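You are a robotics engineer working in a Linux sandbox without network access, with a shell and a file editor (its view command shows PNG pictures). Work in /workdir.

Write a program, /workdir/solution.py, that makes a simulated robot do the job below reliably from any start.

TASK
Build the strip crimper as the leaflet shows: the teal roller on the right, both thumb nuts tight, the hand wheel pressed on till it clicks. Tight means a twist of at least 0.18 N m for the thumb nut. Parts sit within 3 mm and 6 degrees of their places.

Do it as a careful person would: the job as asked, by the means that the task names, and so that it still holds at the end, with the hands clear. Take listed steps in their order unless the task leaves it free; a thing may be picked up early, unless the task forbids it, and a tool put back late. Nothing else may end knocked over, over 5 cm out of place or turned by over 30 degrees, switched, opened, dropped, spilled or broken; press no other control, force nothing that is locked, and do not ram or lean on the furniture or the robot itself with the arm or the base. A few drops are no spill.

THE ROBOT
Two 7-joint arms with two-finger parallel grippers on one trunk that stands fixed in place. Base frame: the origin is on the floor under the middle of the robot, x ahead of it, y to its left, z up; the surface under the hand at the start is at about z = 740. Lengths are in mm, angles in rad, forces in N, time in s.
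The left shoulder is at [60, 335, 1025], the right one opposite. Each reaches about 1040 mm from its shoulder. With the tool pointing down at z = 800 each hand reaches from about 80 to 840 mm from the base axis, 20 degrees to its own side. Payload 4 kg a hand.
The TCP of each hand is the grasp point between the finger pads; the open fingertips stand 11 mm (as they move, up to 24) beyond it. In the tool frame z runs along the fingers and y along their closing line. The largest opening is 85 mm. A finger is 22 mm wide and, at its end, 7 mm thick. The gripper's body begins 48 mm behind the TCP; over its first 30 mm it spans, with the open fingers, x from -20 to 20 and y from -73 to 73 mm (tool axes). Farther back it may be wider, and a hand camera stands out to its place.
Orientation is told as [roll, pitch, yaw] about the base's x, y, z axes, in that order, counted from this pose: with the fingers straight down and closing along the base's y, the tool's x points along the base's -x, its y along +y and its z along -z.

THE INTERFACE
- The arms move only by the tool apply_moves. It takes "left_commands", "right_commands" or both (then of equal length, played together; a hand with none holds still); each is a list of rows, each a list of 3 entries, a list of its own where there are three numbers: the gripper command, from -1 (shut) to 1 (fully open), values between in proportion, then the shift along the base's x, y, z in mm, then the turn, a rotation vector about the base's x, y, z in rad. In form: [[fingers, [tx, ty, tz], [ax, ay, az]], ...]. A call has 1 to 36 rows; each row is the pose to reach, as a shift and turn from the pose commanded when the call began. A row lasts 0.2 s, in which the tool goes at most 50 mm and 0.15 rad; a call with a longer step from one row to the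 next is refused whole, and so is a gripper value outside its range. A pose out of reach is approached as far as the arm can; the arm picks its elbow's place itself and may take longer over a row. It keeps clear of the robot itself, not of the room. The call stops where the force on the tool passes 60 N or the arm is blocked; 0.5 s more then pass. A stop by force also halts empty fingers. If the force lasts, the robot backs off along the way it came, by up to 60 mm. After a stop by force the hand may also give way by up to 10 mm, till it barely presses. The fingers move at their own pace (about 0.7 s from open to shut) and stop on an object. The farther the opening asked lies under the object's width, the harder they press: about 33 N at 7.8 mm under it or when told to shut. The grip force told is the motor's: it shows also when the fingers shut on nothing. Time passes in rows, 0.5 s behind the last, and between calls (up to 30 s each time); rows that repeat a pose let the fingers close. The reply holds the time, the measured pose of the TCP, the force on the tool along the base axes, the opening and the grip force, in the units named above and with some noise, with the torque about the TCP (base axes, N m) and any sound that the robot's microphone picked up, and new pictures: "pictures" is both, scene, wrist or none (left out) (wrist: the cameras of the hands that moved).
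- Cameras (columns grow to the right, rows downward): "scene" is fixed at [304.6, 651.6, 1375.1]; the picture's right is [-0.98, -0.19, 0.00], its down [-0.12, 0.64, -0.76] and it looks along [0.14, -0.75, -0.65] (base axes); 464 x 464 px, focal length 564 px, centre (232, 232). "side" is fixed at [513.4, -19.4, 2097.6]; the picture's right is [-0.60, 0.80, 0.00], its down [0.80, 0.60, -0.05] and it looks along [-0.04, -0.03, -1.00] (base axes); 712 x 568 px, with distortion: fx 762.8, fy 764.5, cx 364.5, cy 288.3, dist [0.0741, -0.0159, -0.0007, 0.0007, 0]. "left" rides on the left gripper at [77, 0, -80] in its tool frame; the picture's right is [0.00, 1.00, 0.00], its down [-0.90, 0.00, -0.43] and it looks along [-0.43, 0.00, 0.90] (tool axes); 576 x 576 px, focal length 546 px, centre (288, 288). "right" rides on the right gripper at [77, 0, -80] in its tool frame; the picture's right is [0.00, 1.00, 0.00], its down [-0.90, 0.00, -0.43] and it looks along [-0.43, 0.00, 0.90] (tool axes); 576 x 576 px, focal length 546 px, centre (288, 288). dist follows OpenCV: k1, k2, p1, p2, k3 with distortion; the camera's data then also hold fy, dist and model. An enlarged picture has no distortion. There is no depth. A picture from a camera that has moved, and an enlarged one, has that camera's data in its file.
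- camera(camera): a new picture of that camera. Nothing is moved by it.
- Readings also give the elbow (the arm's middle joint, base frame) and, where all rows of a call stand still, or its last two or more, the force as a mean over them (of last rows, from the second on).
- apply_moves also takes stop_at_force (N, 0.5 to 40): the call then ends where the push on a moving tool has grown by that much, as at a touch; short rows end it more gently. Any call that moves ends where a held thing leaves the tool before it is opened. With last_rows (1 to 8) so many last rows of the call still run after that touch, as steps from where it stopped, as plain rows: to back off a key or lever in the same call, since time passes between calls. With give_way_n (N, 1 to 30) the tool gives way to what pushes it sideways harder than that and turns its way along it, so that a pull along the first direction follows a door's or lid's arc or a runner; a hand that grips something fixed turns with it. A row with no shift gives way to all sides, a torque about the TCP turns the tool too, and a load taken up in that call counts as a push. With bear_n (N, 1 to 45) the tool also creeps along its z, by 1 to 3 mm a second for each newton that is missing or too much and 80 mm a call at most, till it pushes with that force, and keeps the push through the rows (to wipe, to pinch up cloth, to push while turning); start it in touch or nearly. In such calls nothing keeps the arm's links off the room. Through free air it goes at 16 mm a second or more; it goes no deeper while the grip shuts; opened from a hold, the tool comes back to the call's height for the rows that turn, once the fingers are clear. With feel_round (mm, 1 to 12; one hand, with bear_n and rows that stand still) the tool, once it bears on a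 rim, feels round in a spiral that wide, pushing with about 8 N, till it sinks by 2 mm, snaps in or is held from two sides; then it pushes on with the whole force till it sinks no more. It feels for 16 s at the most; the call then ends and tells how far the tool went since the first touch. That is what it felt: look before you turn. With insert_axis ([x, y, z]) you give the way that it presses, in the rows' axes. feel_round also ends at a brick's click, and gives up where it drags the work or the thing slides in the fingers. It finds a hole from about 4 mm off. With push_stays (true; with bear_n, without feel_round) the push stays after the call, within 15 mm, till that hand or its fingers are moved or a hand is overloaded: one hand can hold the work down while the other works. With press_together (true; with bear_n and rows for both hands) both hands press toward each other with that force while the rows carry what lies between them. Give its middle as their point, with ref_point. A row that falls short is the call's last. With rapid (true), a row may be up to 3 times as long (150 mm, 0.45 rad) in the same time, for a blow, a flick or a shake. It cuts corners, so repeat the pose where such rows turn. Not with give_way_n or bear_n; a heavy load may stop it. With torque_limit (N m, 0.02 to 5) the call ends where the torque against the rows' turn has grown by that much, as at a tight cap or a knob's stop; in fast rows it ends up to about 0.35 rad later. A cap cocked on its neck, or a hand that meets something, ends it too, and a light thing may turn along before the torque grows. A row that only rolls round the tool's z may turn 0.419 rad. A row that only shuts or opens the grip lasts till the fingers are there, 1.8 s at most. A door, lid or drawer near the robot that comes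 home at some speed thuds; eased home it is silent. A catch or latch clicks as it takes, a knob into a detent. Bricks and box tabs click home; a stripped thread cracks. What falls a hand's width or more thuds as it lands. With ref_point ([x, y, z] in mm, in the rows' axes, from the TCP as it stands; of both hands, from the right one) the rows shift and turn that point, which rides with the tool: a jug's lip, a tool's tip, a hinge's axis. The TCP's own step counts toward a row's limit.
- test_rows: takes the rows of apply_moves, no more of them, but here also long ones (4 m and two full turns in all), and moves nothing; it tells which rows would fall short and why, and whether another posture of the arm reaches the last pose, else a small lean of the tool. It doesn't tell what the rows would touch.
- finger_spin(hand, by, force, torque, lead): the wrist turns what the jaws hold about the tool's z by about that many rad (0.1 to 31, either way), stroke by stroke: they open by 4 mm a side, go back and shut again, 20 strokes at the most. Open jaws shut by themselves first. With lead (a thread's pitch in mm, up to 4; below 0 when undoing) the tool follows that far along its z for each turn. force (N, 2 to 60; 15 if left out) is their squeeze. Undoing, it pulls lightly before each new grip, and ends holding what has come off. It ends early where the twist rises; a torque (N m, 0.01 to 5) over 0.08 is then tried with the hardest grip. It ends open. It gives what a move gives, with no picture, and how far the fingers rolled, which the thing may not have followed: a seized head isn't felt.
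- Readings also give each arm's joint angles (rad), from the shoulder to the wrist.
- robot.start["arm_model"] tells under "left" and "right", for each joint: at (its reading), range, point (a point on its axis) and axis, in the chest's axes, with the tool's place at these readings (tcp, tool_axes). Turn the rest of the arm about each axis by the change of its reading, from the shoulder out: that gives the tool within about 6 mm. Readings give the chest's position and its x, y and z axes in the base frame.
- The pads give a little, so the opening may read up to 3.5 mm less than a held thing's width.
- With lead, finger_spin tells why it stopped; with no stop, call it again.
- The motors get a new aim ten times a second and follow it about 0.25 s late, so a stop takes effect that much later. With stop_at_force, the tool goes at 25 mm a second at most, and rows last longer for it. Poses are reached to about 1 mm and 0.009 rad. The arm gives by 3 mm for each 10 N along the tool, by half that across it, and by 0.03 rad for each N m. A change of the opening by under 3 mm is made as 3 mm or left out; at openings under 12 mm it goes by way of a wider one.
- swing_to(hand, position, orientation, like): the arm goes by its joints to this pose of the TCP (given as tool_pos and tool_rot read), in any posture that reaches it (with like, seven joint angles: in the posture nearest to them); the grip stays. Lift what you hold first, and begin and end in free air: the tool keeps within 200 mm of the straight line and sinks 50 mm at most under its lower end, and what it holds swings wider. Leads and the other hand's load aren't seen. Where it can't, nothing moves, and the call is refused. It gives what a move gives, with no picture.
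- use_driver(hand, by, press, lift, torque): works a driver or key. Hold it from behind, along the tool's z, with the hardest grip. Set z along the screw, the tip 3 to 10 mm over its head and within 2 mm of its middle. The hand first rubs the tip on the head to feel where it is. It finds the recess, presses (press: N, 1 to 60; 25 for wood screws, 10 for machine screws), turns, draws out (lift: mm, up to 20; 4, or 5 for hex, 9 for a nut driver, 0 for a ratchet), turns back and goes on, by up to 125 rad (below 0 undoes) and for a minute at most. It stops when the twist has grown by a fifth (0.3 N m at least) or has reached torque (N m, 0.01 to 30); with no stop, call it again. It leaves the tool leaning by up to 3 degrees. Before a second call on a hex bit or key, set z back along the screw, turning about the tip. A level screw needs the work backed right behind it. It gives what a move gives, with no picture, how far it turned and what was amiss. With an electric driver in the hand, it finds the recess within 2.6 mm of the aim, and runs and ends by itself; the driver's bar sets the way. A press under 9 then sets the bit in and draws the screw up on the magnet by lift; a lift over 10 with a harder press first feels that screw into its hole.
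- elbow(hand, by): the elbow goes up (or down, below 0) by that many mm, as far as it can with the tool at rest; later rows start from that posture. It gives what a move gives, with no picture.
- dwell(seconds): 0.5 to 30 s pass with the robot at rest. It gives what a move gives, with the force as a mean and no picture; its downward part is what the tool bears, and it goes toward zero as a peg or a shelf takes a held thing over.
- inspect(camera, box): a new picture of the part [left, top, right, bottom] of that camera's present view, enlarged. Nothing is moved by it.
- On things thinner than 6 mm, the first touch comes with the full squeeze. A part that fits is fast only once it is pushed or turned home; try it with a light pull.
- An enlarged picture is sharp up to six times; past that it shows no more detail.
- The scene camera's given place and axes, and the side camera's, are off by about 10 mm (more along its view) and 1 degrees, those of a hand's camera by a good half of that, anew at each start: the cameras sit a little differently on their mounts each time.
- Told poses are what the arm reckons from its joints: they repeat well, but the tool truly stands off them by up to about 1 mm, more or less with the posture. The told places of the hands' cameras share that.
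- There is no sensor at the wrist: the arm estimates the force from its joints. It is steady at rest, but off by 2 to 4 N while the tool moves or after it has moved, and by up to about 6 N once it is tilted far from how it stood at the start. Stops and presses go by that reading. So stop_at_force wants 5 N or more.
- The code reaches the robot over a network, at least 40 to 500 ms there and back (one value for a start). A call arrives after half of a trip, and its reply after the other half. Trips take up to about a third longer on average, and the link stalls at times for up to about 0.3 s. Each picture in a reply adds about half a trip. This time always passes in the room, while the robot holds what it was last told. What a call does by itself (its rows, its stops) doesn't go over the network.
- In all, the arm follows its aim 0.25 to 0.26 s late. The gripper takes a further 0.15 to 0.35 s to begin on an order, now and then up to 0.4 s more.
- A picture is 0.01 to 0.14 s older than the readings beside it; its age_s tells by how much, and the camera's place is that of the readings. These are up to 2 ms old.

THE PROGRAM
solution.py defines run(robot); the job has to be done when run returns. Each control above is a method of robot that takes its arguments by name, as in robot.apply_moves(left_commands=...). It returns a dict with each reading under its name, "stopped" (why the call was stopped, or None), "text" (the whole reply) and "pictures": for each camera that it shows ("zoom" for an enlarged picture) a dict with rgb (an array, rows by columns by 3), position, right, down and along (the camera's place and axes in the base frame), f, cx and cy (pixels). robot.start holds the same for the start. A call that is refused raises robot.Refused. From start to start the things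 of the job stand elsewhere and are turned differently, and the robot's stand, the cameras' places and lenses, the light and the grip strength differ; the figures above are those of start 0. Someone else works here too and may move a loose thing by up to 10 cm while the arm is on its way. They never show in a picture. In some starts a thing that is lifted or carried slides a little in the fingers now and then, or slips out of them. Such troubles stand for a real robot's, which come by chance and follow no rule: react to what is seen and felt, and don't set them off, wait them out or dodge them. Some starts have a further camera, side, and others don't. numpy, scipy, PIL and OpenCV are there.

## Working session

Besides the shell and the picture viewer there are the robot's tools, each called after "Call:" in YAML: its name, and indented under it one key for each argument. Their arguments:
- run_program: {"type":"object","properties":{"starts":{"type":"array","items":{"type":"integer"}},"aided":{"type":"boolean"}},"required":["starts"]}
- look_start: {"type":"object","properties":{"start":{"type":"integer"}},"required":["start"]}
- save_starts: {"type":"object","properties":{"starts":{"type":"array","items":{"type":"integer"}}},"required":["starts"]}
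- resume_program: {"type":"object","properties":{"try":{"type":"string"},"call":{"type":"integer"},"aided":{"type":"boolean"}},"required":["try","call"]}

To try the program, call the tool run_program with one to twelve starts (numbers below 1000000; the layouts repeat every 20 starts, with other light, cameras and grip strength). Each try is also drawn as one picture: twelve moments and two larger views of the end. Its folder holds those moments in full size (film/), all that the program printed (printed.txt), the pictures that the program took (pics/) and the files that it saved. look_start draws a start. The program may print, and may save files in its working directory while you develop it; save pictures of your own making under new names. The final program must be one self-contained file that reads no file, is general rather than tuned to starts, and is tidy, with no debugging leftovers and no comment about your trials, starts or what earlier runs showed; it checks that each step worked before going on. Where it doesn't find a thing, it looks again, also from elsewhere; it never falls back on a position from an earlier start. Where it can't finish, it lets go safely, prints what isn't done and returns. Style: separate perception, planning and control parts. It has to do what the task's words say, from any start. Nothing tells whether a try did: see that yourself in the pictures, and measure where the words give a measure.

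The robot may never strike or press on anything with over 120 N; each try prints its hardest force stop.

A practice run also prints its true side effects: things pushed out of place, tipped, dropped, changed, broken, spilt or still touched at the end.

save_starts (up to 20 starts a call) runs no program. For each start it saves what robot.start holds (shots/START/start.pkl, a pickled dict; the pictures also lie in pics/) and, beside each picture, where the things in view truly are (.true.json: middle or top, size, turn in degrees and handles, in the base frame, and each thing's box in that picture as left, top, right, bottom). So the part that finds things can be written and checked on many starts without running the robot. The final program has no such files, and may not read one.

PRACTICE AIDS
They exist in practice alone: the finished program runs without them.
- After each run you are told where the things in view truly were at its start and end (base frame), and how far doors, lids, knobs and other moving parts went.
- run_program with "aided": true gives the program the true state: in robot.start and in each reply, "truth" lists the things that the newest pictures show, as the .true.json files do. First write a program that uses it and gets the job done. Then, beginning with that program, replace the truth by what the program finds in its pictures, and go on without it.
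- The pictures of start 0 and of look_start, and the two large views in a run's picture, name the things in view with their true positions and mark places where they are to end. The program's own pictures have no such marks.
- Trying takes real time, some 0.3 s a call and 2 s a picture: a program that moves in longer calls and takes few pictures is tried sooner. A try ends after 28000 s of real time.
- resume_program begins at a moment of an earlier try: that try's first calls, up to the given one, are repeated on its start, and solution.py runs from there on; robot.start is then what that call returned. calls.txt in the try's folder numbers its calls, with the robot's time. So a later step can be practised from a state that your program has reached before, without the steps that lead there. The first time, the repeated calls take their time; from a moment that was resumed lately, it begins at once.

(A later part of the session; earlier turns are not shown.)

```bash
cd /workdir; cat src/c_fitting.py; cat dev/lib.py dev/mont.py dev/base.py dev/truths.py dev/iksim.py
```

```text
# =============================================================================
# Perception: pictures and edge fitting
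# =============================================================================

CAMERA_MOUNT = frame((77, 0, -80), np.array([Y, unit([-0.9029, 0, -0.4298]), unit([-0.4298, 0, 0.9029])]).T)


class Picture:
    """A hand camera's picture; `mount_error` is shared with the hand and refined by calibration."""

    def __init__(self, data, mount_error):
        axes = Rotation.from_matrix(np.array([data['right'], data['down'], data['along']]).T).as_matrix()
        self.told = frame(data['position'], axes)
        self.tool = self.told @ inverse(CAMERA_MOUNT)
        self.mount_error = mount_error
        self.rgb = np.asarray(data['rgb'])
        self.focal, self.centre = float(data['f']), np.array([data['cx'], data['cy']]) - 0.5
        self.lab = cv2.cvtColor(self.rgb.astype(np.float32) / 255, cv2.COLOR_RGB2Lab)
        self.screens = []
        self.blurs = {}

    @property
    def pose(self):
        return self.told @ self.mount_error

    @property
    def eye(self):
        return self.pose[:3, 3]

    def project(self, points):
        local = carry(inverse(self.pose), points)
        return self.centre + self.focal * local[..., :2] / np.maximum(local[..., 2:], 1.0)

    def ray(self, pixels):
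        flat = (np.asarray(pixels, float) - self.centre) / self.focal
        return np.concatenate([flat, np.ones_like(flat[..., :1])], -1) @ self.pose[:3, :3].T

    def on_level(self, pixels, z):
        ray = self.ray(pixels)
        return self.eye + ray * (z - self.eye[2]) / np.minimum(ray[..., 2:], -1e-3)

    def scale(self, point):
        """Pixels per mm at that point."""
        return self.focal / max(carry(inverse(self.pose), point)[2], 1.0)

    def contains(self, pixels, margin=2):
        return ((pixels > margin) & (pixels < np.array(self.rgb.shape[1::-1]) - 1 - margin)).all(-1)

    def sample(self, pixels, blur):
        blur = round(2 ** (round(2 * np.log2(blur)) / 2), 2)
        if blur not in self.blurs:
            self.blurs[blur] = cv2.GaussianBlur(self.lab, (0, 0), blur)
        grid = pixels.reshape(len(pixels), -1, 2).astype(np.float32)
        colours = cv2.remap(self.blurs[blur], grid, None, cv2.INTER_LINEAR, borderMode=cv2.BORDER_REPLICATE)
        return colours.reshape(pixels.shape[:-1] + (3,))


class EdgeMatch:
    """A shape's visible edge points, each paired with the best picture edge within `reach` mm."""

    STEPS = 8

    def __init__(self, picture, shape, pose, reach, screens=()):
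        self.picture = picture
        index = shape.visible_edges(pose, picture.eye, [*picture.screens, *screens])
        points = carry(pose, shape.points[index])
        pixels = picture.project(points)
        along = picture.project(points + 0.1 * shape.tangents[index] @ pose[:3, :3].T) - pixels
        self.scale = picture.scale(pose[:3, 3])
        usable = picture.contains(pixels) & (np.linalg.norm(along, axis=1) > 0.02 * self.scale)
        self.index, pixels, along = index[usable], pixels[usable], unit(along[usable])
        self.local = shape.points[self.index]
        self.across = along[:, ::-1] * (1, -1)
        self.step = max(0.4, reach * self.scale / self.STEPS)
        self.offsets, self.weights = np.zeros(len(pixels)), np.zeros(len(pixels))
        if len(pixels):
            self.search(pixels, along)
        self.targets = pixels + self.offsets[:, None] * self.across

    def search(self, pixels, along):
        steps = np.arange(-self.STEPS - 2, self.STEPS + 3)
        blur = max(0.8, 0.6 * self.step)
        stride = max(1.2, 1.2 * self.step)
        grid = (pixels[:, None, None] + self.step * steps[None, :, None, None] * self.across[:, None, None]
                + stride * np.array([-1, 0, 1])[None, None, :, None] * along[:, None, None])
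        colours = self.picture.sample(grid, blur)
        to_contrast = 2.5 * np.hypot(blur, 1.0)
        slope = (colours[:, 2:] - colours[:, :-2]).mean(2) / (2 * self.step)
        drift = (colours[:, 1:-1, 2] - colours[:, 1:-1, 0]) / (2 * stride)
        strength = to_contrast * np.linalg.norm(slope, axis=2)
        askew = to_contrast * np.linalg.norm(drift, axis=2)[:, 1:-1]
        before, here, after = strength[:, :-2], strength[:, 1:-1], strength[:, 2:]
        clear = np.maximum(here - 1.5 * askew - 1.0, 0) * ((here >= before) & (here > after))
        merit = clear / (clear + 8.0)
        best = (merit * np.exp(-(steps[2:-2] / (0.8 * self.STEPS)) ** 2)).argmax(1)
        pick = np.arange(len(pixels)), best
        bend = np.minimum(before[pick] - 2 * here[pick] + after[pick], -1e-6)
        self.offsets = self.step * (steps[2:-2][best] + np.clip(0.5 * (before[pick] - after[pick]) / bend, -1, 1))
        self.weights = merit[pick]

    def equations(self, pose, spread):
        """Misfits in mm, their weights, and their gradients by each point's place."""
        points = carry(pose, self.local)
        camera = self.picture.pose
        local = carry(inverse(camera), points)
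        misfit = ((self.picture.project(points) - self.targets) * self.across).sum(1) / self.scale
        gradient = np.c_[self.across, -(self.across * local[:, :2]).sum(1) / local[:, 2]]
        gradient = gradient * (self.picture.focal / self.scale / local[:, 2:]) @ camera[:3, :3].T
        spread = max(spread, 0.5 / self.scale)
        return points, misfit, self.weights / (1 + (misfit / spread) ** 2) ** 2 / spread ** 2, gradient

    def support(self, tolerance):
        """For each point, how well a picture edge within the tolerance backs it (0 to 1)."""
        tolerance = max(tolerance * self.scale, 1.0)
        return np.minimum(1.0, 1.6 * self.weights) * np.exp(-(self.offsets / tolerance) ** 2)


def motion_jacobian(points, gradient, pose):
    """Gradients by a shift and turn of `pose`, in its own axes, that takes the points along."""
    axes = pose[:3, :3]
    return np.c_[gradient @ axes, np.cross(points - pose[:3, 3], gradient) @ axes]


def deviation(pose, reference):
    change = inverse(reference) @ pose
    return np.r_[change[:3, 3], turn_vector(change[:3, :3])]


def fit_pose(pictures, shape, start, doubt, reaches, screens=(), prior=None):
    """Fits a shape's pose; doubt holds the prior's six standard deviations in the prior's own axes."""
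    pose, prior = start.copy(), start if prior is None else prior
    stiffness = np.diag(1 / np.asarray(doubt, float) ** 2)
    for reach in reaches:
        matches = [EdgeMatch(picture, shape, pose, reach, screens) for picture in pictures]
        for spread in (0.8 * reach, 0.5 * reach, 0.3 * reach):
            normal, side = stiffness.copy(), -stiffness @ deviation(pose, prior)
            axes = frame(pose[:3, 3], prior[:3, :3])
            for match in matches:
                points, misfit, weights, gradient = match.equations(pose, spread)
                jacobian = motion_jacobian(points, gradient, axes)
                normal += jacobian.T @ (jacobian * weights[:, None])
                side -= jacobian.T @ (misfit * weights)
            step = np.linalg.solve(normal, side)
            pose = shifted(turned(pose, prior[:3, :3] @ step[3:]), prior[:3, :3] @ step[:3])
    return pose


def edge_score(pictures, shape, pose, tolerance=0.3, screens=()):
    """The share of the shape's visible edges that the pictures confirm."""
    support = np.concatenate([EdgeMatch(picture, shape, pose, 2 * tolerance, screens).support(tolerance)
                              for picture in pictures])
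    return float(support.sum() / (len(support) + 5))
import os; os.environ['OMP_NUM_THREADS']=os.environ['OPENBLAS_NUM_THREADS']='1'
import glob,pickle,sys,os,json
_g=globals()
for _f in sorted(glob.glob('/workdir/src/*.py')):
    exec(compile(open(_f).read(),_f,'exec'),_g)
sys.path.insert(0,'/workdir/dev')
from mont import mont
np.set_printoptions(precision=3,suppress=True,linewidth=200)
def draw(pic,items,k=1,screens=()):
    im=cv2.resize(pic.rgb[:,:,::-1].copy(),None,fx=k,fy=k,interpolation=cv2.INTER_CUBIC)
    for shape,pose in items:
        idx=shape.visible_edges(pose,pic.eye,[*pic.screens,*screens])
        for u in (pic.project(carry(pose,shape.points[idx]))+.5)*k-.5:
            if abs(u).max()<1e4: cv2.circle(im,tuple(int(round(v*16)) for v in u),12,(255,0,255),-1,cv2.LINE_AA,4)
    return im
def loadpic(f,fix):
    d=json.load(open(f[:-4]+'.json')); d['rgb']=cv2.imread(f)[:,:,::-1].copy(); return Picture(d,fix)
import cv2,numpy as np,glob,sys,os
def mont(fs,out='/workdir/dev/m.png',cols=3,size=480,flip=False):
    ims=[]
    for f in fs:
        im=cv2.imread(f) if isinstance(f,str) else f
        if flip: im=im[::-1,::-1]
        k=size/max(im.shape[:2]); im=cv2.resize(im,None,fx=k,fy=k,interpolation=cv2.INTER_AREA if k<1 else cv2.INTER_CUBIC)
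        c=np.zeros((size,size,3),np.uint8); c[:im.shape[0],:im.shape[1]]=im[:size,:size]
        if isinstance(f,str): cv2.putText(c,os.path.basename(f)[:-4],(4,14),0,.45,(0,255,255),1)
        ims.append(c)
    while len(ims)%cols: ims.append(np.zeros_like(ims[0]))
    cv2.imwrite(out,np.vstack([np.hstack(ims[i:i+cols]) for i in range(0,len(ims),cols)]))
if __name__=='__main__':
    mont(sys.argv[3:],cols=int(sys.argv[1]),size=int(sys.argv[2]))
import numpy as np, cv2, pickle
from scipy.spatial.transform import Rotation as Rot
R0=np.diag([-1.,1,-1])
def rot(rpy): return Rot.from_euler('xyz',rpy).as_matrix()@R0
CAMP=np.array([77.,0,-80]); CAMR=np.array([[0,1,0],[-.9029,0,-.4298],[-.4298,0,.9029]])
class A:
    def __init__(s,robot):
        s.r=robot; s.last=robot.start; s.log=[]
        s.p={h:np.array(robot.start[h+'_tool_pos'],float) for h in('left','right')}
        s.R={h:rot(robot.start[h+'_tool_rot']) for h in('left','right')}
        s.g={'left':1.,'right':1.}
    def go(s,h,p,R=None,g=None,step=40,hold=3,**k):
        R=s.R[h] if R is None else R
        if g is not None: s.g[h]=g
        d=np.array(p,float)-s.p[h]; w=Rot.from_matrix(R@s.R[h].T).as_rotvec()
        n=int(max(1,np.ceil(np.linalg.norm(d)/step),np.ceil(np.linalg.norm(w)/.14)))
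        rows=[[s.g[h],list(d*(i+1)/n),list(w*(i+1)/n)] for i in range(n)]
        rows+= [rows[-1]]*hold
        r=s.r.apply_moves(**{h+'_commands':rows},**k)
        s.p[h]=np.array(p,float); s.R[h]=R; s.last=r
        if r['stopped'] or np.linalg.norm(s.p[h]-r[h+'_tool_pos'])>3:
            print('SHORT',h,np.round(p,1),r[h+'_tool_pos'],r[h+'_tool_rot'],r['stopped'],[l for l in r['text'].split('\n') if not l.startswith(('left_','right_','chest'))])
            s.p[h]=np.array(r[h+'_tool_pos']); s.R[h]=rot(r[h+'_tool_rot'])
        return r
    def pic(s,h,tag,box=None):
        r=s.r.camera(camera=h) if box is None else s.r.inspect(camera=h,box=[float(b) for b in box])
        p=list(r['pictures'].values())[0]
        s.log.append(dict(tag=tag,h=h,pic=p,read={k:v for k,v in s.last.items() if k not in('pictures','text')},cmd=(s.p[h].copy(),s.R[h].copy())))
        return p
    def save(s): pickle.dump(s.log,open('log.pkl','wb'))
def view(a,h,P,dist,pitch,yaw=0,size=60,tag='',roll=0,up=0):
    R=rot([roll,pitch,yaw]); al=R@(CAMR[2]-up*CAMR[1])
    p=np.array(P)-al*dist-R@CAMP
    a.go(h,p,R)
    if not size: return a.pic(h,tag)
    w=size/dist*546/2; v=288-up*546
    return a.pic(h,tag,[288-w,v-w,288+w,v+w])
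import json,glob,pickle
def truth(s):
    T={}
    for f in sorted(glob.glob(f'/workdir/shots/{s}/pics/*.true.json')):
        for t in json.load(open(f))['things']:
            T[(t['name'],tuple(t['centre']))]=t
    return [T[k] for k in sorted(T)]
if __name__=='__main__':
  for s in range(20):
    d=pickle.load(open(f'/workdir/shots/{s}/start.pkl','rb'))
    print('==',s,list(d['pictures']),d['left_tool_pos'],d['right_tool_pos'],d['chest position'],d['left_tool_rot'])
    for t in truth(s):
        print('  ',t['name'][:14],[int(v) for v in t['centre']],[int(v) for v in t['size']],int(t['yaw']),t['tilt'],end=';')
    print()
from lib import *
from base import rot
S=pickle.load(open('/workdir/shots/0/start.pkl','rb'))
def fk(h,q):
    m=S['arm_model'][h]; T=frame(S['chest position']); pts=[];ax=[]
    for p,a,q0,qi in zip(m['point'],m['axis'],m['at'],q):
        pts.append(carry(T,p)); ax.append(T[:3,:3]@unit(a))
        T=T@turned(np.eye(4),unit(a)*(qi-q0),np.array(p))
    return T@frame(m['tcp'],np.array(m['tool_axes']).T),np.array(pts),np.array(ax)
def follow(h,q,G,W=np.ones(7)):
    T0=fk(h,q)[0]; w=turn_vector(G[:3,:3]@T0[:3,:3].T)
    for s in np.linspace(0,1,25)[1:]:
        g=frame(T0[:3,3]+s*(G[:3,3]-T0[:3,3]),turn(w*s)@T0[:3,:3])
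        for it in range(2):
            T,p,a=fk(h,q); e=np.r_[(g[:3,3]-T[:3,3])/1000,turn_vector(g[:3,:3]@T[:3,:3].T)]
            J=np.vstack([np.cross(a,T[:3,3]-p).T/1000,a.T])
            q=q+W*(np.linalg.pinv(J*W)@e)
    return q
def swivel(h,q):
    T,p,a=fk(h,q); d=unit(p[5]-p[1]); side=unit(np.cross(Z,d)); up=np.cross(d,side); e=p[3]-p[1]
    return np.degrees(np.arctan2(e@side,e@up))
if __name__=='__main__':
  L=pickle.load(open('/workdir/runs/004_start0/log.pkl','rb'))
  for h in('right',):
    LL=[l for l in L if l['h']==h and l['tag']=='base']
    for a,b in zip(LL,LL[1:]):
        q=np.array(a['read'][h+'_joint angles']); q1=np.array(b['read'][h+'_joint angles'])
        qs=follow(h,q,fk(h,q1)[0]); print(b['read'][h+'_tool_rot'],q1,round(swivel(h,q1)),'pred',round(swivel(h,qs)))
  h='right'
  q=np.array([0.079, 0.846, -0.654, 1.841, 0.756, 0.723, 0.41]); q1=np.array([-0.679, 1.192, -1.107, 2.032, 0.607, 0.36, 1.038])
  print(swivel(h,q),swivel(h,q1),swivel(h,follow(h,q,fk(h,q1)[0])),swivel(h,[1.318, 0.974, 1.681, 1.679, -0.962, 1.6, -2.025]),swivel(h,[-0.195, 0.82, -0.257, 2.051, -1.159, 0.665, 2.66]))
```

```bash
cd /workdir; cat dev/fitdims.py dev/fitfing.py dev/fitbase2.py; cat solution.py | head -80
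```

```text
from lib import *
from scipy.optimize import least_squares
F=pickle.load(open('fix0.pkl','rb'))
_c={'rec':None,'i':0}
def add_edges(self, starts, ends, normals, sharp, spacing):
    counts = np.maximum(1, np.round(np.linalg.norm(ends - starts, axis=1) / spacing)).astype(int)
    if _c['i']<len(_c['rec']): counts=_c['rec'][_c['i']]
    else: _c['rec'].append(counts)
    _c['i']+=1
    index = np.repeat(np.arange(len(counts)), counts)
    share = np.concatenate([(np.arange(n) + 0.5) / n for n in counts])[:, None]
    self.points = np.vstack([self.points, starts[index] + share * (ends - starts)[index]])
    self.tangents = np.vstack([self.tangents, unit(ends - starts)[index]])
    self.normals = np.vstack([self.normals, normals[index]]); self.sharp = np.concatenate([self.sharp, sharp[index]])
Shape.add_edges=add_edges
def dims(name,mk,d0,pics,P0,sym=True,yawsearch=None,tilt=.002):
    _c['rec']=[]
    def build(d): _c['i']=0; return mk(*d)
    d=np.array(d0,float); s=build(d)
    db=[3,3,.5,tilt,tilt,1e-4 if sym else .2]
    if yawsearch is not None:
        P0=max([fit_pose(pics[:1],s,P0@frame(axes=turn(Z*a)),db,[2,1,.5]) for a in yawsearch],key=lambda P:edge_score(pics[:1],s,P))
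    P=fit_pose(pics,s,P0,db,[2,1.5,1,.6])
    Ps=[fit_pose([p],s,P,[.5,.5,.2,1e-4,1e-4,1e-4],[1,.6,.4]) for p in pics]
    for reach in(.8,.5,.3,.25):
        M=[EdgeMatch(p,s,Q,reach) for p,Q in zip(pics,Ps)]
        n=len(d)
        def poses(x): return [Q@frame(axes=turn(Z*x[n]))@frame(x[n+1+3*i:n+4+3*i]) for i,Q in enumerate(Ps)]
        def res(x):
            s2=build(x[:n]); r=[(x[:n]-d0)*.05,x[n:n+1]*(1e3 if sym else 1)]
            for m,Q in zip(M,poses(x)):
                r.append(((m.picture.project(carry(Q,s2.points[m.index]))-m.targets)*m.across).sum(1)/m.scale*np.sqrt(m.weights))
                r.append((Q[:3,3]-P[:3,3])*.3)
            return np.concatenate(r)
        x=least_squares(res,np.r_[d,0,np.zeros(3*len(pics))],loss='cauchy',f_scale=reach/4,max_nfev=15).x
        d=x[:n]; Ps=poses(x); s=build(d)
    print(name,dict(zip(mk.__code__.co_varnames,np.round(d,2).tolist())),[np.round(Q[:3,3],1) for Q in Ps],np.degrees(heading(Ps[0][:3,0])).round(1),[round(edge_score([p],s,Q,.15),2) for p,Q in zip(pics,Ps)])
    return [draw(p,[(s,Q)]) for p,Q in zip(pics,Ps)]
def r3(n,h): return loadpic(f'/workdir/runs/003_start0/pics/{n:03d}_zoom.png',F[h])
L=pickle.load(open('/workdir/runs/005_start0/log.pkl','rb'))
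side=[Picture(l['pic'],F['right']) for l in L if l['tag']=='side']
def gear(root,tip,wr,wt):
    c=np.arange(14)[:,None]*2*np.pi/14
    return round_outline(np.tile([root,tip,tip,root],14),(c+[-wr/2/root,-wt/2/tip,wt/2/tip,wr/2/root]).ravel())
def teal(root,tip,wr,wt,h,neck,top,ch,cz):
    g=gear(root,tip,wr,wt); c=unit(g)
    return Shape().lathe([(0*g,0),(g,0),(g,h),(0*g,h)]).lathe([(0,h),(neck,h),(neck,top-cz),(neck-ch,top),(0,top)])
def yellow(root,tip,wr,wt,h,bore):
    g=gear(root,tip,wr,wt)
    return Shape().lathe([(0*g,0),(g,0),(g,h),(0*g,h)]).mark(circle(bore),h)
def washer(r,h,bore,ch): return Shape().lathe([(bore,0),(r,0),(r,h),(bore+ch,h),(bore,h-ch),(bore,0)])
def pin(r,h,ch,cz): return Shape().lathe([(0,14),(r,14),(r,h-cz),(r-ch,h),(0,h)])
def guide(w,t,h,slot,hs):
    return Shape().box((w,t),0,hs).box(((w-slot)/2,t),hs,h,((w+slot)/4,0)).box(((w-slot)/2,t),hs,h,(-(w+slot)/4,0))
def spacer(r,h,bore,ch,co): return Shape().lathe([(bore,0),(r,0),(r,h-co),(r-co,h),(bore+ch,h),(bore,h-ch),(bore,0)])
def plate(l,w,h,xs,rs,xp,rp,rn): return Shape().box((l,w),0,h).mark(circle(rs,(xs,0)),h).mark(circle(rs,(-xs,0)),h).mark(circle(rp,(-xp,0)),h).mark(circle(rn,(xp,0)),h)
def nut(r,h,bore,rh,hh): return Shape().lathe([(bore,0),(rh,0),(rh,hh),(r,hh),(r,h),(bore,h),(bore,0)])
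def wheel(r,amp,h,ch,cz,rh,hh):
    a=np.arange(54)*2*np.pi/54; o=round_outline(r+amp*np.cos(9*a)); c=unit(o)
    return Shape().lathe([(0*c,0),(rh*c,0),(rh*c,hh),(o,hh),(o,h-cz),(o*(1-ch/r),h),(0*c,h)],crease=.7)
def stud(x,r,h,ch):
    s=Shape()
    for k in(-1,1): s.lathe([(0,0),(r,0),(r,h-ch),(r-ch,h),(0,h)],(k*x,0),sides=24)
    return s
Rz=lambda d:turn(Z*np.radians(d))
ims=[]
ims+=dims('teal',teal,[14.7,18.5,4.3,1.3,22,8,47,1.3,1.3],[r3(3,'left'),r3(18,'left')],frame((414,154,748),Rz(-12)),False,np.arange(4)*.112)
ims+=dims('yellow',yellow,[14.7,18.5,4.3,1.3,22,4.3],[r3(13,'left'),r3(22,'left')],frame((561.7,265,745.6),turn(Y*.31)),False,np.arange(4)*.112,tilt=.2)[:1]
ims+=dims('washer',washer,[12,4,4.3,.5],[r3(6,'left'),r3(18,'left'),r3(20,'left')],frame((508,195,756)))[2:]
ims+=dims('pin',pin,[4,48,1,1],[r3(8,'left'),r3(22,'left')],frame((515,289,748)))[1:]
ims+=dims('guide',guide,[24,12,38,2,22],[r3(15,'left'),r3(20,'left')],frame((580,161,746),Rz(-69)@turn(-X*np.pi/2))@frame((0,0,-19)),False)[:1]
ims+=dims('spacer',spacer,[8,27,3.4,.8,.4],[r3(36,'right'),side[4],side[5]],frame((445,-265,748)))[1:2]
ims+=dims('plate',plate,[144,32,5,57,3.4,17.3,4.4,8.4],[r3(34,'right'),r3(47,'right')],frame((515,-280,760),Rz(-90)),False)[1:]
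ims+=dims('nut',nut,[12.8,13,3,7,4],[r3(41,'right'),side[0],side[1]],frame((303,-181,740)))[1:2]
ims+=dims('wheel',wheel,[19.3,.7,22,1.8,1.8,12,8],[r3(38,'right'),side[2],side[3]],frame((405,-338,748),Rz(-90)),False,np.arange(4)*.175)[1:2]
L4=pickle.load(open('/workdir/runs/004_start0/log.pkl','rb'))
ims+=dims('stud',stud,[57,3,45,.8],[Picture(l['pic'],F['right']) for l in L4 if l['h']=='right' and l['tag'].startswith('base')][1:9],F['rightB'],False)[3:4]
mont(ims,cols=4,size=430)
exec(open('fitdims.py').read().split("def r3")[0])
L4=pickle.load(open('/workdir/runs/004_start0/log.pkl','rb'))
def pads(w,tip,half,length,rc,t,sil):
    s=Shape()
    a=np.linspace(0,np.pi/2,5)
    o=np.vstack([[half,tip-length],np.c_[half-rc+rc*np.cos(a),tip-rc+rc*np.sin(a)],np.c_[-half+rc-rc*np.sin(a),tip-rc+rc*np.cos(a)],[-half,tip-length]])
    c=np.array([0,tip-10]);
    for y0,y1 in((w/2,w/2+sil),(w/2+sil,w/2+t),(-w/2-sil,-w/2),(-w/2-t,-w/2-sil)):
        s.loft([np.c_[q[:,0],np.full(len(q),y),q[:,1]] for q,y in((0*o+c,y1),(o,y1),(o,y0),(0*o+c,y0))])
    return s
ims=[]
for h in('left','right'):
    fix=F[h]; f0=fix.copy()
    LL=[l for l in L4 if l['h']==h and l['tag'].startswith('finger')]
    pics=[Picture(l['pic'],fix) for l in LL]; ws=[l['read'][h+'_opening'] for l in LL]
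    U=sorted(set(ws)); ui=[U.index(w) for w in ws]
    tip0=lambda w:24.2-57.15+np.sqrt(57.15**2-((w-9.3)/2)**2)*1
    x=np.r_[np.zeros(6),11,37.5,5,6.6,1.5,[tip0(w)+ (w/85)**2*1.2 for w in U],np.zeros(len(U))]; x0=x.copy(); n=len(U)
    _c['rec']=[]
    def shapes(x):
        S=[]
        for i,w in enumerate(U): _c['i']=0; S.append(pads(w+x[11+n+i],x[11+i],*x[6:11]))
        return S
    for reach in(1.5,1,.6,.4,.3):
        S=shapes(x); M=[EdgeMatch(p,S[i],p.tool,reach) for p,i in zip(pics,ui)]
        def res(x):
            fix[:]=f0@frame(x[:3],turn(x[3:6]/100)); S=shapes(x); r=[x[:3]*.3,x[3:6]*1,(x-x0)[6:]*.05,[(x[6]-11)*10]]
            for m,i in zip(M,ui):
                r.append(((m.picture.project(carry(m.picture.tool,S[i].points[m.index]))-m.targets)*m.across).sum(1)/m.scale*np.sqrt(m.weights))
            return np.concatenate(r)
        x=least_squares(res,x,loss='cauchy',f_scale=reach/4,max_nfev=10).x; r=res(x)
    print(h,x[:6],x[6:11],'\n',U,x[11:11+n],x[11+n:],np.median(abs(r)))
    S=shapes(x); ims+=[draw(pics[k],[(S[ui[k]],pics[k].tool)]) for k in(0,5)]
mont(ims,cols=4,size=430)
from lib import *
from base import rot
from scipy.optimize import least_squares
L=pickle.load(open('/workdir/runs/005_start0/log.pkl','rb'))
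L4=pickle.load(open('/workdir/runs/004_start0/log.pkl','rb'))
def sub(o,n): return np.vstack([np.linspace(o[i],o[(i+1)%4],n[i%2],endpoint=False) for i in range(4)])
def mk(d):
    s=Shape()
    s.mark(sub(rectangle(d[0],d[1]),(26,39)),0,spacing=40)
    for k in(-1,1):
        s.mark(circle(d[3],(k*d[2],0),24),0,spacing=10)
        s.mark(sub(rectangle(d[5],d[6],(0,k*d[4])),(8,16)),0,spacing=40)
    return s
d0=np.array([156,106,17.3,4.3,36,24.6,12.6])
out={}
for h in('left','right'):
    fix=np.eye(4)
    LL=[l for l in L+L4 if l['h']==h and l['tag'].startswith('base')]
    pics=[Picture(l['pic'],fix) for l in LL]
    B=frame((446,4,764),turn(Z*np.radians(-102)))
    s=mk(d0)
    Ps=[]
    for p in pics:
        c=[fit_pose([p],s,shifted(B,[dx,dy,0]),[10,10,5,.01,.01,.1],[8,5,3,2,1,.6]) for dx,dy in((0,0),(-10,0),(10,0),(0,10),(0,-10))]
        Ps.append(max(c,key=lambda P:edge_score([p],s,P,.5)))
    M=[EdgeMatch(p,s,P,.7) for p,P in zip(pics,Ps)]
    told=[p.told.copy() for p in pics]
    print('world rot cam vs tool',np.mean([turn_vector(p.tool[:3,:3]@rot(l['read'][h+'_tool_rot']).T) for p,l in zip(pics,LL)],0)*1e3)
    D=np.array([p.tool[:3,3]-l['read'][h+'_tool_pos'] for p,l in zip(pics,LL)]); print('pos',D.mean(0),D.std(0))
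    A=np.c_[np.ones(len(D)),np.array([p.tool[:3,3] for p in pics])-[446,4,900]]; co=np.linalg.lstsq(A,D,rcond=None)[0]; print(co[0],co[1:]*1e3,(D-A@co).std(0))
    for mode in (0,1):
        x=np.r_[np.zeros(15)]
        def res(x):
            fix[:]=frame(x[:3],turn(x[3:6]/100)); P=B@frame(x[6:9],turn(x[9:12]/100))
            r=[]
            for m,t in zip(M,told):
                m.picture.told=turned(t,x[12:15]/100*mode)
                r.append(((m.picture.project(carry(P,m.local))-m.targets)*m.across).sum(1)/m.scale*np.sqrt(m.weights))
            return np.concatenate(r)
        x=least_squares(res,x,loss='soft_l1').x
        o=least_squares(res,x,loss='cauchy',f_scale=.15); x=o.x; r=res(x)
        P=B@frame(x[6:9],turn(x[9:12]/100))
        print(h,mode,x,np.median(abs(r)))
        E=np.array([deviation(fit_pose([p],s,P,[10,10,5,.0001,.0001,.1],[1,.6,.4]),P)*[1,1,1,1e3,1e3,1e3] for p in pics]); print(E.std(0),abs(E).max(0))
        if mode==0: out[h]=fix.copy(); out[h+'B']=P
pickle.dump(out,open('/workdir/dev/fix0.pkl','wb'))
fix=np.eye(4)
for l in L:
    if l['tag']=='step':
        p=Picture(l['pic'],fix); print(l['cmd'][0], p.tool[:3,3]-l['cmd'][0], turn_vector(p.tool[:3,:3]@l['cmd'][1].T)*1e3)
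mont([l['pic']['rgb'][::-1,::-1,::-1] for l in L if l['tag']=='side'][::2]+[cv2.imread(sorted(glob.glob('/workdir/runs/005_start0/pics/*zoom.png'))[-1])],cols=4,size=420)
import numpy as np, cv2, pickle
from scipy.spatial.transform import Rotation as Rot
R0=np.diag([-1.,1,-1])
def rot(rpy): return Rot.from_euler('xyz',rpy).as_matrix()@R0
CAMP=np.array([77.,0,-80]); CAMR=np.array([[0,1,0],[-.9029,0,-.4298],[-.4298,0,.9029]])
class A:
    def __init__(s,robot):
        s.r=robot; s.last=robot.start; s.log=[]
        s.p={h:np.array(robot.start[h+'_tool_pos'],float) for h in('left','right')}
        s.R={h:rot(robot.start[h+'_tool_rot']) for h in('left','right')}
        s.g={'left':1.,'right':1.}
    def go(s,h,p,R=None,g=None,step=40,hold=3,**k):
        R=s.R[h] if R is None else R
        if g is not None: s.g[h]=g
        d=np.array(p,float)-s.p[h]; w=Rot.from_matrix(R@s.R[h].T).as_rotvec()
        n=int(max(1,np.ceil(np.linalg.norm(d)/step),np.ceil(np.linalg.norm(w)/.14)))
        rows=[[s.g[h],list(d*(i+1)/n),list(w*(i+1)/n)] for i in range(n)]
        rows+= [rows[-1]]*hold
        r=s.r.apply_moves(**{h+'_commands':rows},**k)
        s.p[h]=np.array(p,float); s.R[h]=R; s.last=r
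        if r['stopped'] or np.linalg.norm(s.p[h]-r[h+'_tool_pos'])>3:
            print('SHORT',h,np.round(p,1),r[h+'_tool_pos'],r[h+'_tool_rot'],r['stopped'],[l for l in r['text'].split('\n') if not l.startswith(('left_','right_','chest'))])
            s.p[h]=np.array(r[h+'_tool_pos']); s.R[h]=rot(r[h+'_tool_rot'])
        return r
    def pic(s,h,tag,box=None):
        r=s.r.camera(camera=h) if box is None else s.r.inspect(camera=h,box=[float(b) for b in box])
        p=list(r['pictures'].values())[0]
        s.log.append(dict(tag=tag,h=h,pic=p,read={k:v for k,v in s.last.items() if k not in('pictures','text')},cmd=(s.p[h].copy(),s.R[h].copy())))
        return p
    def save(s): pickle.dump(s.log,open('log.pkl','wb'))
def view(a,h,P,dist,pitch,yaw=0,size=60,tag='',roll=0,up=0):
    R=rot([roll,pitch,yaw]); al=R@(CAMR[2]-up*CAMR[1])
    p=np.array(P)-al*dist-R@CAMP
    a.go(h,p,R)
    if not size: return a.pic(h,tag)
    w=size/dist*546/2; v=288-up*546
    return a.pic(h,tag,[288-w,v-w,288+w,v+w])
def run(robot):
    print(robot.start['text'])
    robot.camera(camera='side')
    r=robot.elbow(hand='right',by=60); print(r['text'])
    r=robot.elbow(hand='right',by=200); print(r['text'])
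    robot.camera(camera='side')
```

View /workdir/start0/pics/000_side.png

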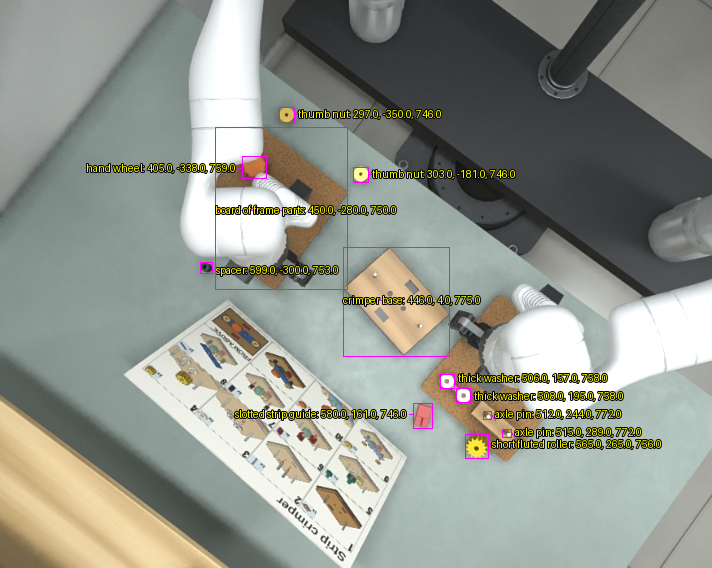

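```bash
cd /workdir/dev; python truths.py | cut -c1-1300 | head -16; python - <<'E'
import json,pickle
print(json.dumps(json.load(open('/workdir/shots/0/pics/000_side.true.json')))[:2500])
S=pickle.load(open('/workdir/shots/0/start.pkl','rb'))
print(S.keys()); print(S['arm_model'])
E
python mont.py 5 380 $(for s in 0 1 2 3 4 7 10 13 15 19; do echo /workdir/shots/$s/pics/000_scene.png; done)
```

```text
== 0 ['scene', 'right', 'left', 'side'] [436.5, 144.4, 1063.0] [509.9, -187.3, 1007.3] [-0.1, -0.1, 1024.9] [0.0, 0.0, 0.0]
   axle pin [512, 244, 772] [8, 8, 48] -94 0;   axle pin [515, 289, 772] [8, 8, 48] -94 0;   board of frame [450, -280, 750] [200, 220, 20] -90 0;   crimper base [446, 4, 775] [160, 110, 69] -102 0;   hand wheel [405, -338, 759] [40, 39, 22] -90 0;   necked fluted  [414, 154, 771] [37, 36, 47] -12 0;   short fluted r [565, 265, 756] [37, 36, 22] -71 18;   slotted strip  [375, 289, 767] [24, 12, 38] -94 0;   slotted strip  [580, 161, 746] [24, 12, 38] -69 90;   spacer [445, -265, 761] [16, 16, 27] -90 0;   spacer [599, -300, 753] [16, 16, 27] 151 0;   thick washer [506, 157, 758] [24, 24, 4] -94 0;   thick washer [508, 195, 758] [24, 24, 4] -94 0;   thumb nut [297, -350, 746] [26, 25, 13] 167 0;   thumb nut [303, -181, 746] [26, 25, 13] -80 0;   top plate [515, -280, 762] [144, 32, 5] -90 0;
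== 1 ['scene', 'right', 'left', 'side'] [452.4, 301.9, 1032.1] [430.7, -161.5, 1084.7] [-0.1, 0.1, 1025.0] [0.0, -0.001, 0.0]
   axle pin [470, 295, 772] [8, 8, 48] -90 0;   axle pin [470, 340, 772] [8, 8, 48] -90 0;   board of rolle [400, 280, 751] [200, 220, 22] -90 0;   crimper base [385, 16, 775] [160, 110, 69] -122 0;   hand wheel [355, -288, 759] [40, 39, 22] -90 0;   necked fluted  [412, 212, 771] [37, 36, 47] -47 0;   short fluted r [584, 362, 751] [37, 36, 22] 58 0;   slotted strip  [242, -28, 759] [24, 12, 38] 170 0;   slotted strip  [330, 330, 767] [24, 12, 38] -90 0;   spacer [395, -215, 761] [16, 16, 27] -90 0;   spacer [604, -264, 753] [16, 16, 27] -10 0;   thick washer [470, 208, 758] [24, 24, 4] -90 0;   thick washer [470, 246, 758] [24, 24, 4] -90 0;   thumb nut [233, -159, 746] [26, 25, 13] 172 0;   thumb nut [242, -87, 746] [26, 25, 13] 129 0;   top plate [465, -230, 762] [144, 32, 5] -90 0;
== 2 ['scene', 'right', 'left', 'side'] [453.6, 76.5, 1070.9] [507.7, -411.9, 994.9] [-0.1, 0.2, 1024.9] [-0.002, 0.0, 0.004]
   axle pin [504, 139, 772] [8, 8, 48] -96 0;   axle pin [508, 184, 772] [8, 8, 48] -96 0;   board of frame [450, -380, 750] [200, 220, 20] -90 0;   crimper base [435, -127, 775] [160, 110, 69] -69 0;   hand wheel [308, -376, 751] [40, 39, 22] -179 0;   necked fluted  [385, 58, 771] [37, 36, 47] 177 0;   short fluted r [454, 210, 759] [37, 36, 22] -157 0;   slotted strip  [368, 189, 767] [24, 12, 38] -96 0;   slotted strip  [601, 89, 759] [24, 12, 38] -84 0;   spacer [378, -508, 753] [16, 16, 27] -100 0;   spacer [445, -365, 761] [16, 16, 27] -90 0;   thick washer [494, 53, 758] [24, 24, 4] -96 0;   thick washer [498, 90, 758] [24, 24, 4] -96 0;   thumb nut [273, -220, 746] [26, 25, 13] 144 0;   thumb nut [380, -374, 754] [26, 25, 13] -90 0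;   top plate [515, -380, 762] [144, 32, 5] -90 0;
== 3 ['scene', 'right', 'left', 'side'] [522.7, 150.6, 1025.3] [415.5, -197.3, 1084.5] [0.0, -0.0, 1024.9] [0.0, 0.0, 0.002]
   axle pin [494, 203, 772] [8, 8, 48] -100 0;   axle pin [502, 247, 772] [8, 8, 48] -100 0;   board of rolle [422, 200, 751] [200, 220, 22] -100 0;   crimper base [486, -63, 775] [160, 110, 69] -94 0;   hand wheel [414, -381, 759] [40, 39, 22] -83 0;   necked fluted  [408, 112, 771] [37, 36, 47] 20 0;   short fluted r [403, 275, 759] [37, 36, 22] 171 0;   slotted strip  [362, 262, 767] [24, 12, 38] -100 0;   slotted strip  [597, 278, 759] [24, 12, 38] 46 0;   spacer [323, -326, 748] [16, 16, 27] -82 90;   spacer [445, -303, 761] [16, 16, 27] -83 0;   thick washer [479, 117, 758] [24, 24, 4] -100 0;   thick washer [485, 155, 758] [24, 24, 4] -100 0;   thumb nut [290, -369, 746] [26, 25, 13] -170 0;   thumb nut [296, -153, 746] [26, 25, 13] 172 0;   top plate [517, -310, 762] [144, 32, 5] -83 0;
== 4 ['scene', 'right', 'left', 'side'] [542.2, 271.6, 989.6] [513.8, -174.8, 1044.0] [-0.0, 0.1, 1024.8] [-0.002, 0.0, 0.0]
   axle pin [518, 353, 772] [8, 8, 48] -77 0;   axle pin [527, 309, 772] [8, 8, 48] -77 0;   board of rolle [462, 279, 751] [200, 220, 22] -77 0;   crimper base [477, 15, 775] [160, 110, 69] -96 0;   hand wheel [405, -288, 759] [40, 39, 22] -90 0;   necked fluted  [499, 214, 771] [37, 36, 47] -73 0;   short fluted r [571, 354, 756] [37, 36, 22] 52 18;   slotted strip  [383, 313, 767] [24, 12, 38] -77 0;   slotted strip  [401, 364, 767] [24, 12, 38] 23 0;   spacer [445, -215, 761] [16, 16, 27] -90 0;   spacer [617, -237, 753] [16, 16, 27] -112 0;   thick washer [538, 261, 758] [24, 24, 4] -77 0;   thick washer [546, 224, 758] [24, 24, 4] -77 0;   thumb nut [293, -210, 746] [26, 25, 13]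 -80 0;   thumb nut [333, -195, 751] [26, 25, 13] 172 42;   top plate [515, -230, 762] [144, 32, 5] -90 0;
== 5 ['scene', 'right', 'left', 'side'] [374.9, 33.0, 1036.3] [489.0, -323.3, 993.9] [0.0, 0.0, 1024.8] [0.0, 0.0, 0.0]
   axle pin [450, 205, 772] [8, 8, 48] -86 0;   axle pin [453, 160, 772] [8, 8, 48] -86 0;   board of frame [398, -379, 750] [200, 220, 20] -90 0;   crimper base [390, -125, 775] [160, 110, 69] -64 0;   hand wheel [353, -437, 759] [40, 39, 22] -90 0;   necked fluted  [370, 57, 771] [37, 36, 47] 102 0;   short fluted r [270, 246, 755] [37, 36, 22] 9 16;   slotted strip  [311, 185, 767] [24, 12, 38] -86 0;   slotted strip  [538, 97, 759] [24, 12, 38] -83 0;   spacer [294, -383, 761] [16, 16, 27] 121 0;   spacer [393, -364, 761] [16, 16, 27] -90 0;   thick washer [457, 111, 758] [24, 24, 4] -86 0;   thick washer [459, 73, 758] [24, 24, 4] -86 0;   thumb nut [236, -296, 746] [26, 25, 13] 106 0;   thumb nut [254, -246, 746] [26, 25, 13] -68 0;   top plate [463, -379, 762] [144, 32, 5] -90 0;
== 6 ['scene', 'right', 'left', 'side'] [452.6, 81.4, 1053.0] [560.3, -382.1, 989.6] [0.1, 0.1, 1024.8] [0.0, 0.0, 0.0]
   axle pin [522, 94, 772] [8, 8, 48] -93 0;   axle pin [524, 139, 772] [8, 8, 48] -93 0;   board of frame [450, -430, 750] [200, 220, 20] -90 0;   crimper base [485, -177, 775] [160, 110, 69] -86 0;   hand wheel [405, -488, 759] [40, 39, 22] -90 0;   necked fluted  [453, 1, 771] [37, 36, 47] -66 0;   short fluted r [499, 191, 756] [37, 36, 22] 142 18;   slotted strip  [292, 82, 759] [24, 12, 38] -61 0;   slotted strip  [384, 137, 767] [24, 12, 38] -93 0;   spacer [289, -273, 753] [16, 16, 27] 174 0;   spacer [445, -415, 761] [16, 16, 27] -90 0;   thick washer [517, 7, 758] [24, 24, 4] -93 0;   thick washer [519, 45, 758] [24, 24, 4] -93 0;   thumb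 nut [285, -320, 746] [26, 25, 13] 17 0;   thumb nut [314, -400, 746] [26, 25, 13] 127 0;   top plate [515, -430, 762] [144, 32, 5] -90 0;
== 7 ['scene', 'right', 'left', 'side'] [415.2, 198.4, 1078.3] [498.5, -217.7, 1063.8] [-0.0, -0.0, 1024.7] [0.002, 0.0, 0.0]
   axle pin [620, 245, 772] [8, 8, 48] -90 0;   axle pin [620, 290, 772] [8, 8, 48] -90 0;   board of frame [550, -280, 750] [200, 220, 20] -90 0;   crimper base [568, -17, 775] [160, 110, 69] -65 0;   hand wheel [505, -338, 759] [40, 39, 22] -90 0;   necked fluted  [559, 193, 771] [37, 36, 47] -143 0;   short fluted r [673, 221, 756] [37, 36, 22] -51 16;   slotted strip  [406, 148, 759] [24, 12, 38] -168 0;   slotted strip  [480, 280, 767] [24, 12, 38] -90 0;   spacer [398, 99, 753] [16, 16, 27] 34 0;   spacer [545, -265, 761] [16, 16, 27] -90 0;   thick washer [620, 158, 758] [24, 24, 4] -90 0;   thick washer [620, 196, 758] [24, 24, 4] -90 0;   thumb nut [392, -239, 746] [26, 25, 13] -159 0;   thumb nut [432, -321, 750] [26, 25, 13] 0 39;   top plate [615, -280, 762] [144, 32, 5] -90 0;
{"time_s": 0.0, "things": [{"name": "crimper base", "centre": [446.0, 4.0, 775.0], "size": [160.0, 110.0, 69.0], "yaw": -102.0, "tilt": 0, "foot_top_z": [740.0, 809.0], "box": [343, 247, 449, 356]}, {"name": "axle pin", "centre": [515.0, 289.0, 772.0], "size": [8.0, 8.0, 48.0], "yaw": -94.0, "tilt": 0, "foot_top_z": [748.0, 796.0], "box": [502, 429, 511, 437]}, {"name": "thick washer", "centre": [508.0, 195.0, 758.0], "size": [24.0, 24.0, 4.0], "yaw": -94.0, "tilt": 0, "foot_top_z": [756.0, 760.0], "box": [456, 388, 470, 402]}, {"name": "spacer", "centre": [599.0, -300.0, 753.0], "size": [16.0, 16.0, 27.0], "yaw": 151.0, "tilt": 0, "foot_top_z": [740.0, 767.0], "box": [200, 262, 212, 273]}, {"name": "slotted strip guide", "centre":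 [375.0, 289.0, 767.0], "size": [24.0, 12.0, 38.0], "yaw": -94.0, "tilt": 0, "foot_top_z": [748.0, 786.0]}, {"name": "axle pin", "centre": [512.0, 244.0, 772.0], "size": [8.0, 8.0, 48.0], "yaw": -94.0, "tilt": 0, "foot_top_z": [748.0, 796.0], "box": [483, 411, 491, 419]}, {"name": "thick washer", "centre": [506.0, 157.0, 758.0], "size": [24.0, 24.0, 4.0], "yaw": -94.0, "tilt": 0, "foot_top_z": [756.0, 760.0], "box": [440, 374, 454, 388]}, {"name": "spacer", "centre": [445.0, -265.0, 761.0], "size": [16.0, 16.0, 27.0], "yaw": -90.0, "tilt": 0, "foot_top_z": [748.0, 775.0]}, {"name": "slotted strip guide", "centre": [580.0, 161.0, 746.0], "size": [24.0, 12.0, 38.0], "yaw": -69.0, "tilt": 90, "foot_top_z": [740.0, 752.0], "box": [413, 403, 432, 428]}, {"name": "short fluted roller", "centre": [565.0, 265.0, 756.0], "size": [37.0, 36.0, 22.0], "yaw": -71.0, "tilt": 18, "foot_top_z": [738.0, 774.0], "box": [465, 434, 488, 458]}, {"name": "necked fluted roller", "centre": [414.0, 154.0, 771.0], "size": [37.0, 36.0, 47.0], "yaw": -12.0, "tilt": 0, "foot_top_z": [748.0, 795.0]}, {"name": "top plate", "centre": [515.0, -280.0, 762.0], "size": [144.0, 32.0, 5.0], "yaw": -90.0, "tilt": 0, "foot_top_z": [760.0, 765.0]}, {"name": "thumb nut", "centre": [303.0, -181.0, 746.0], "size": [26.0, 25.0, 13.0], "yaw": -80.0, "tilt": 0, "foot_top_z": [740.0, 753.0], "box": [353, 167, 368, 182]}, {"name": "thumb nut", "centre": [297.0, -350.0, 746.0], "size": [26.0, 25.0, 13.0], "yaw": 167.0, "tilt": 0, "foot_top_z": [740.0, 753.0], "box": [279, 107, 294, 123]}, {"name": "hand wheel", "centre": [405.0, -338.0, 759.0], "size": [40.0, 39.0, 22.0], "yaw": -90.0, "tilt": 0, "foot_top_z": [748.0, 770.0], "box": [242, 156, 266, 178]}, {"name": "board of fram
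dict_keys(['stopped', 'text', 't', 'left_tool_pos', 'left_tool_rot', 'left_wrist_force', 'left_torque', 'left_opening', 'left_finger_force', 'left_joint angles', 'left_elbow', 'right_tool_pos', 'right_tool_rot', 'right_wrist_force', 'right_torque', 'right_opening', 'right_finger_force', 'right_joint angles', 'right_elbow', 'chest position', 'chest axes', 'pictures', 'arm_model'])
{'left': {'at': [-0.01484, 0.33528, -0.66323, 1.47323, 0.20665, 1.40412, 2.4864], 'range': [[-3.05433, 3.05433], [-2.19911, 2.19911], [-3.05433, 3.05433], [0.03491, 2.53073], [-3.05433, 3.05433], [-2.04204, 2.04204], [-3.05433, 3.05433]], 'point': [[60.0, 330.0, -128.4], [59.9, 335.4, 0.0], [129.0, 342.8, 198.7], [194.6, 338.7, 398.6], [353.9, 208.3, 365.3], [436.6, 144.5, 347.7], [436.5, 144.4, 180.3]], 'axis': [[0.0, 0.0, -1.0], [-0.0148, 0.9999, 0.0], [0.329, 0.0049, 0.9443], [0.5696, 0.7966, -0.2025], [0.7817, -0.6012, -0.166], [0.6096, 0.7927, -0.0003], [-0.0002, -0.0002, -1.0]], 'slides': [False, False, False, False, False, False, False], 'tcp': [436.4, 144.3, 38.2], 'tool_axes': [[-1.0, 0.0003, 0.0002], [0.0003, 1.0, -0.0002], [-0.0002, -0.0002, -1.0]]}, 'right': {'at': [-0.21328, 0.5613, -0.86917, 1.42855, 0.43022, 1.34739, 2.47016], 'range': [[-3.05433, 3.05433], [-2.19911, 2.19911], [-3.05433, 3.05433], [0.03491, 2.53073], [-3.05433, 3.05433], [-2.04204, 2.04204], [-3.05433, 3.05433]], 'point': [[60.0, -330.0, -128.4], [58.9, -335.3, 0.0], [167.0, -365.2, 178.1], [273.3, -384.0, 358.8], [429.0, -252.3, 315.5], [509.7, -187.7, 292.2], [509.8, -187.4, 124.8]], 'axis': [[0.0, 0.0, 1.0], [0.2117, 0.9773, 0.0], [-0.5202, 0.1127, -0.8466], [-0.4954, 0.7676, 0.4066], [-0.7624, -0.6086, 0.22], [-0.6239, 0.7815, -0.0002], [-0.0013, -0.0008, 1.0]], 'slides': [False, False, False, False, False, False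, False], 'tcp': [509.9, -187.3, -17.3], 'tool_axes': [[-1.0, -0.0023, -0.0013], [-0.0023, 1.0, 0.0008], [0.0013, 0.0008, -1.0]]}}Exception ignored on flushing sys.stdout:
BrokenPipeError: [Errno 32] Broken pipe
```

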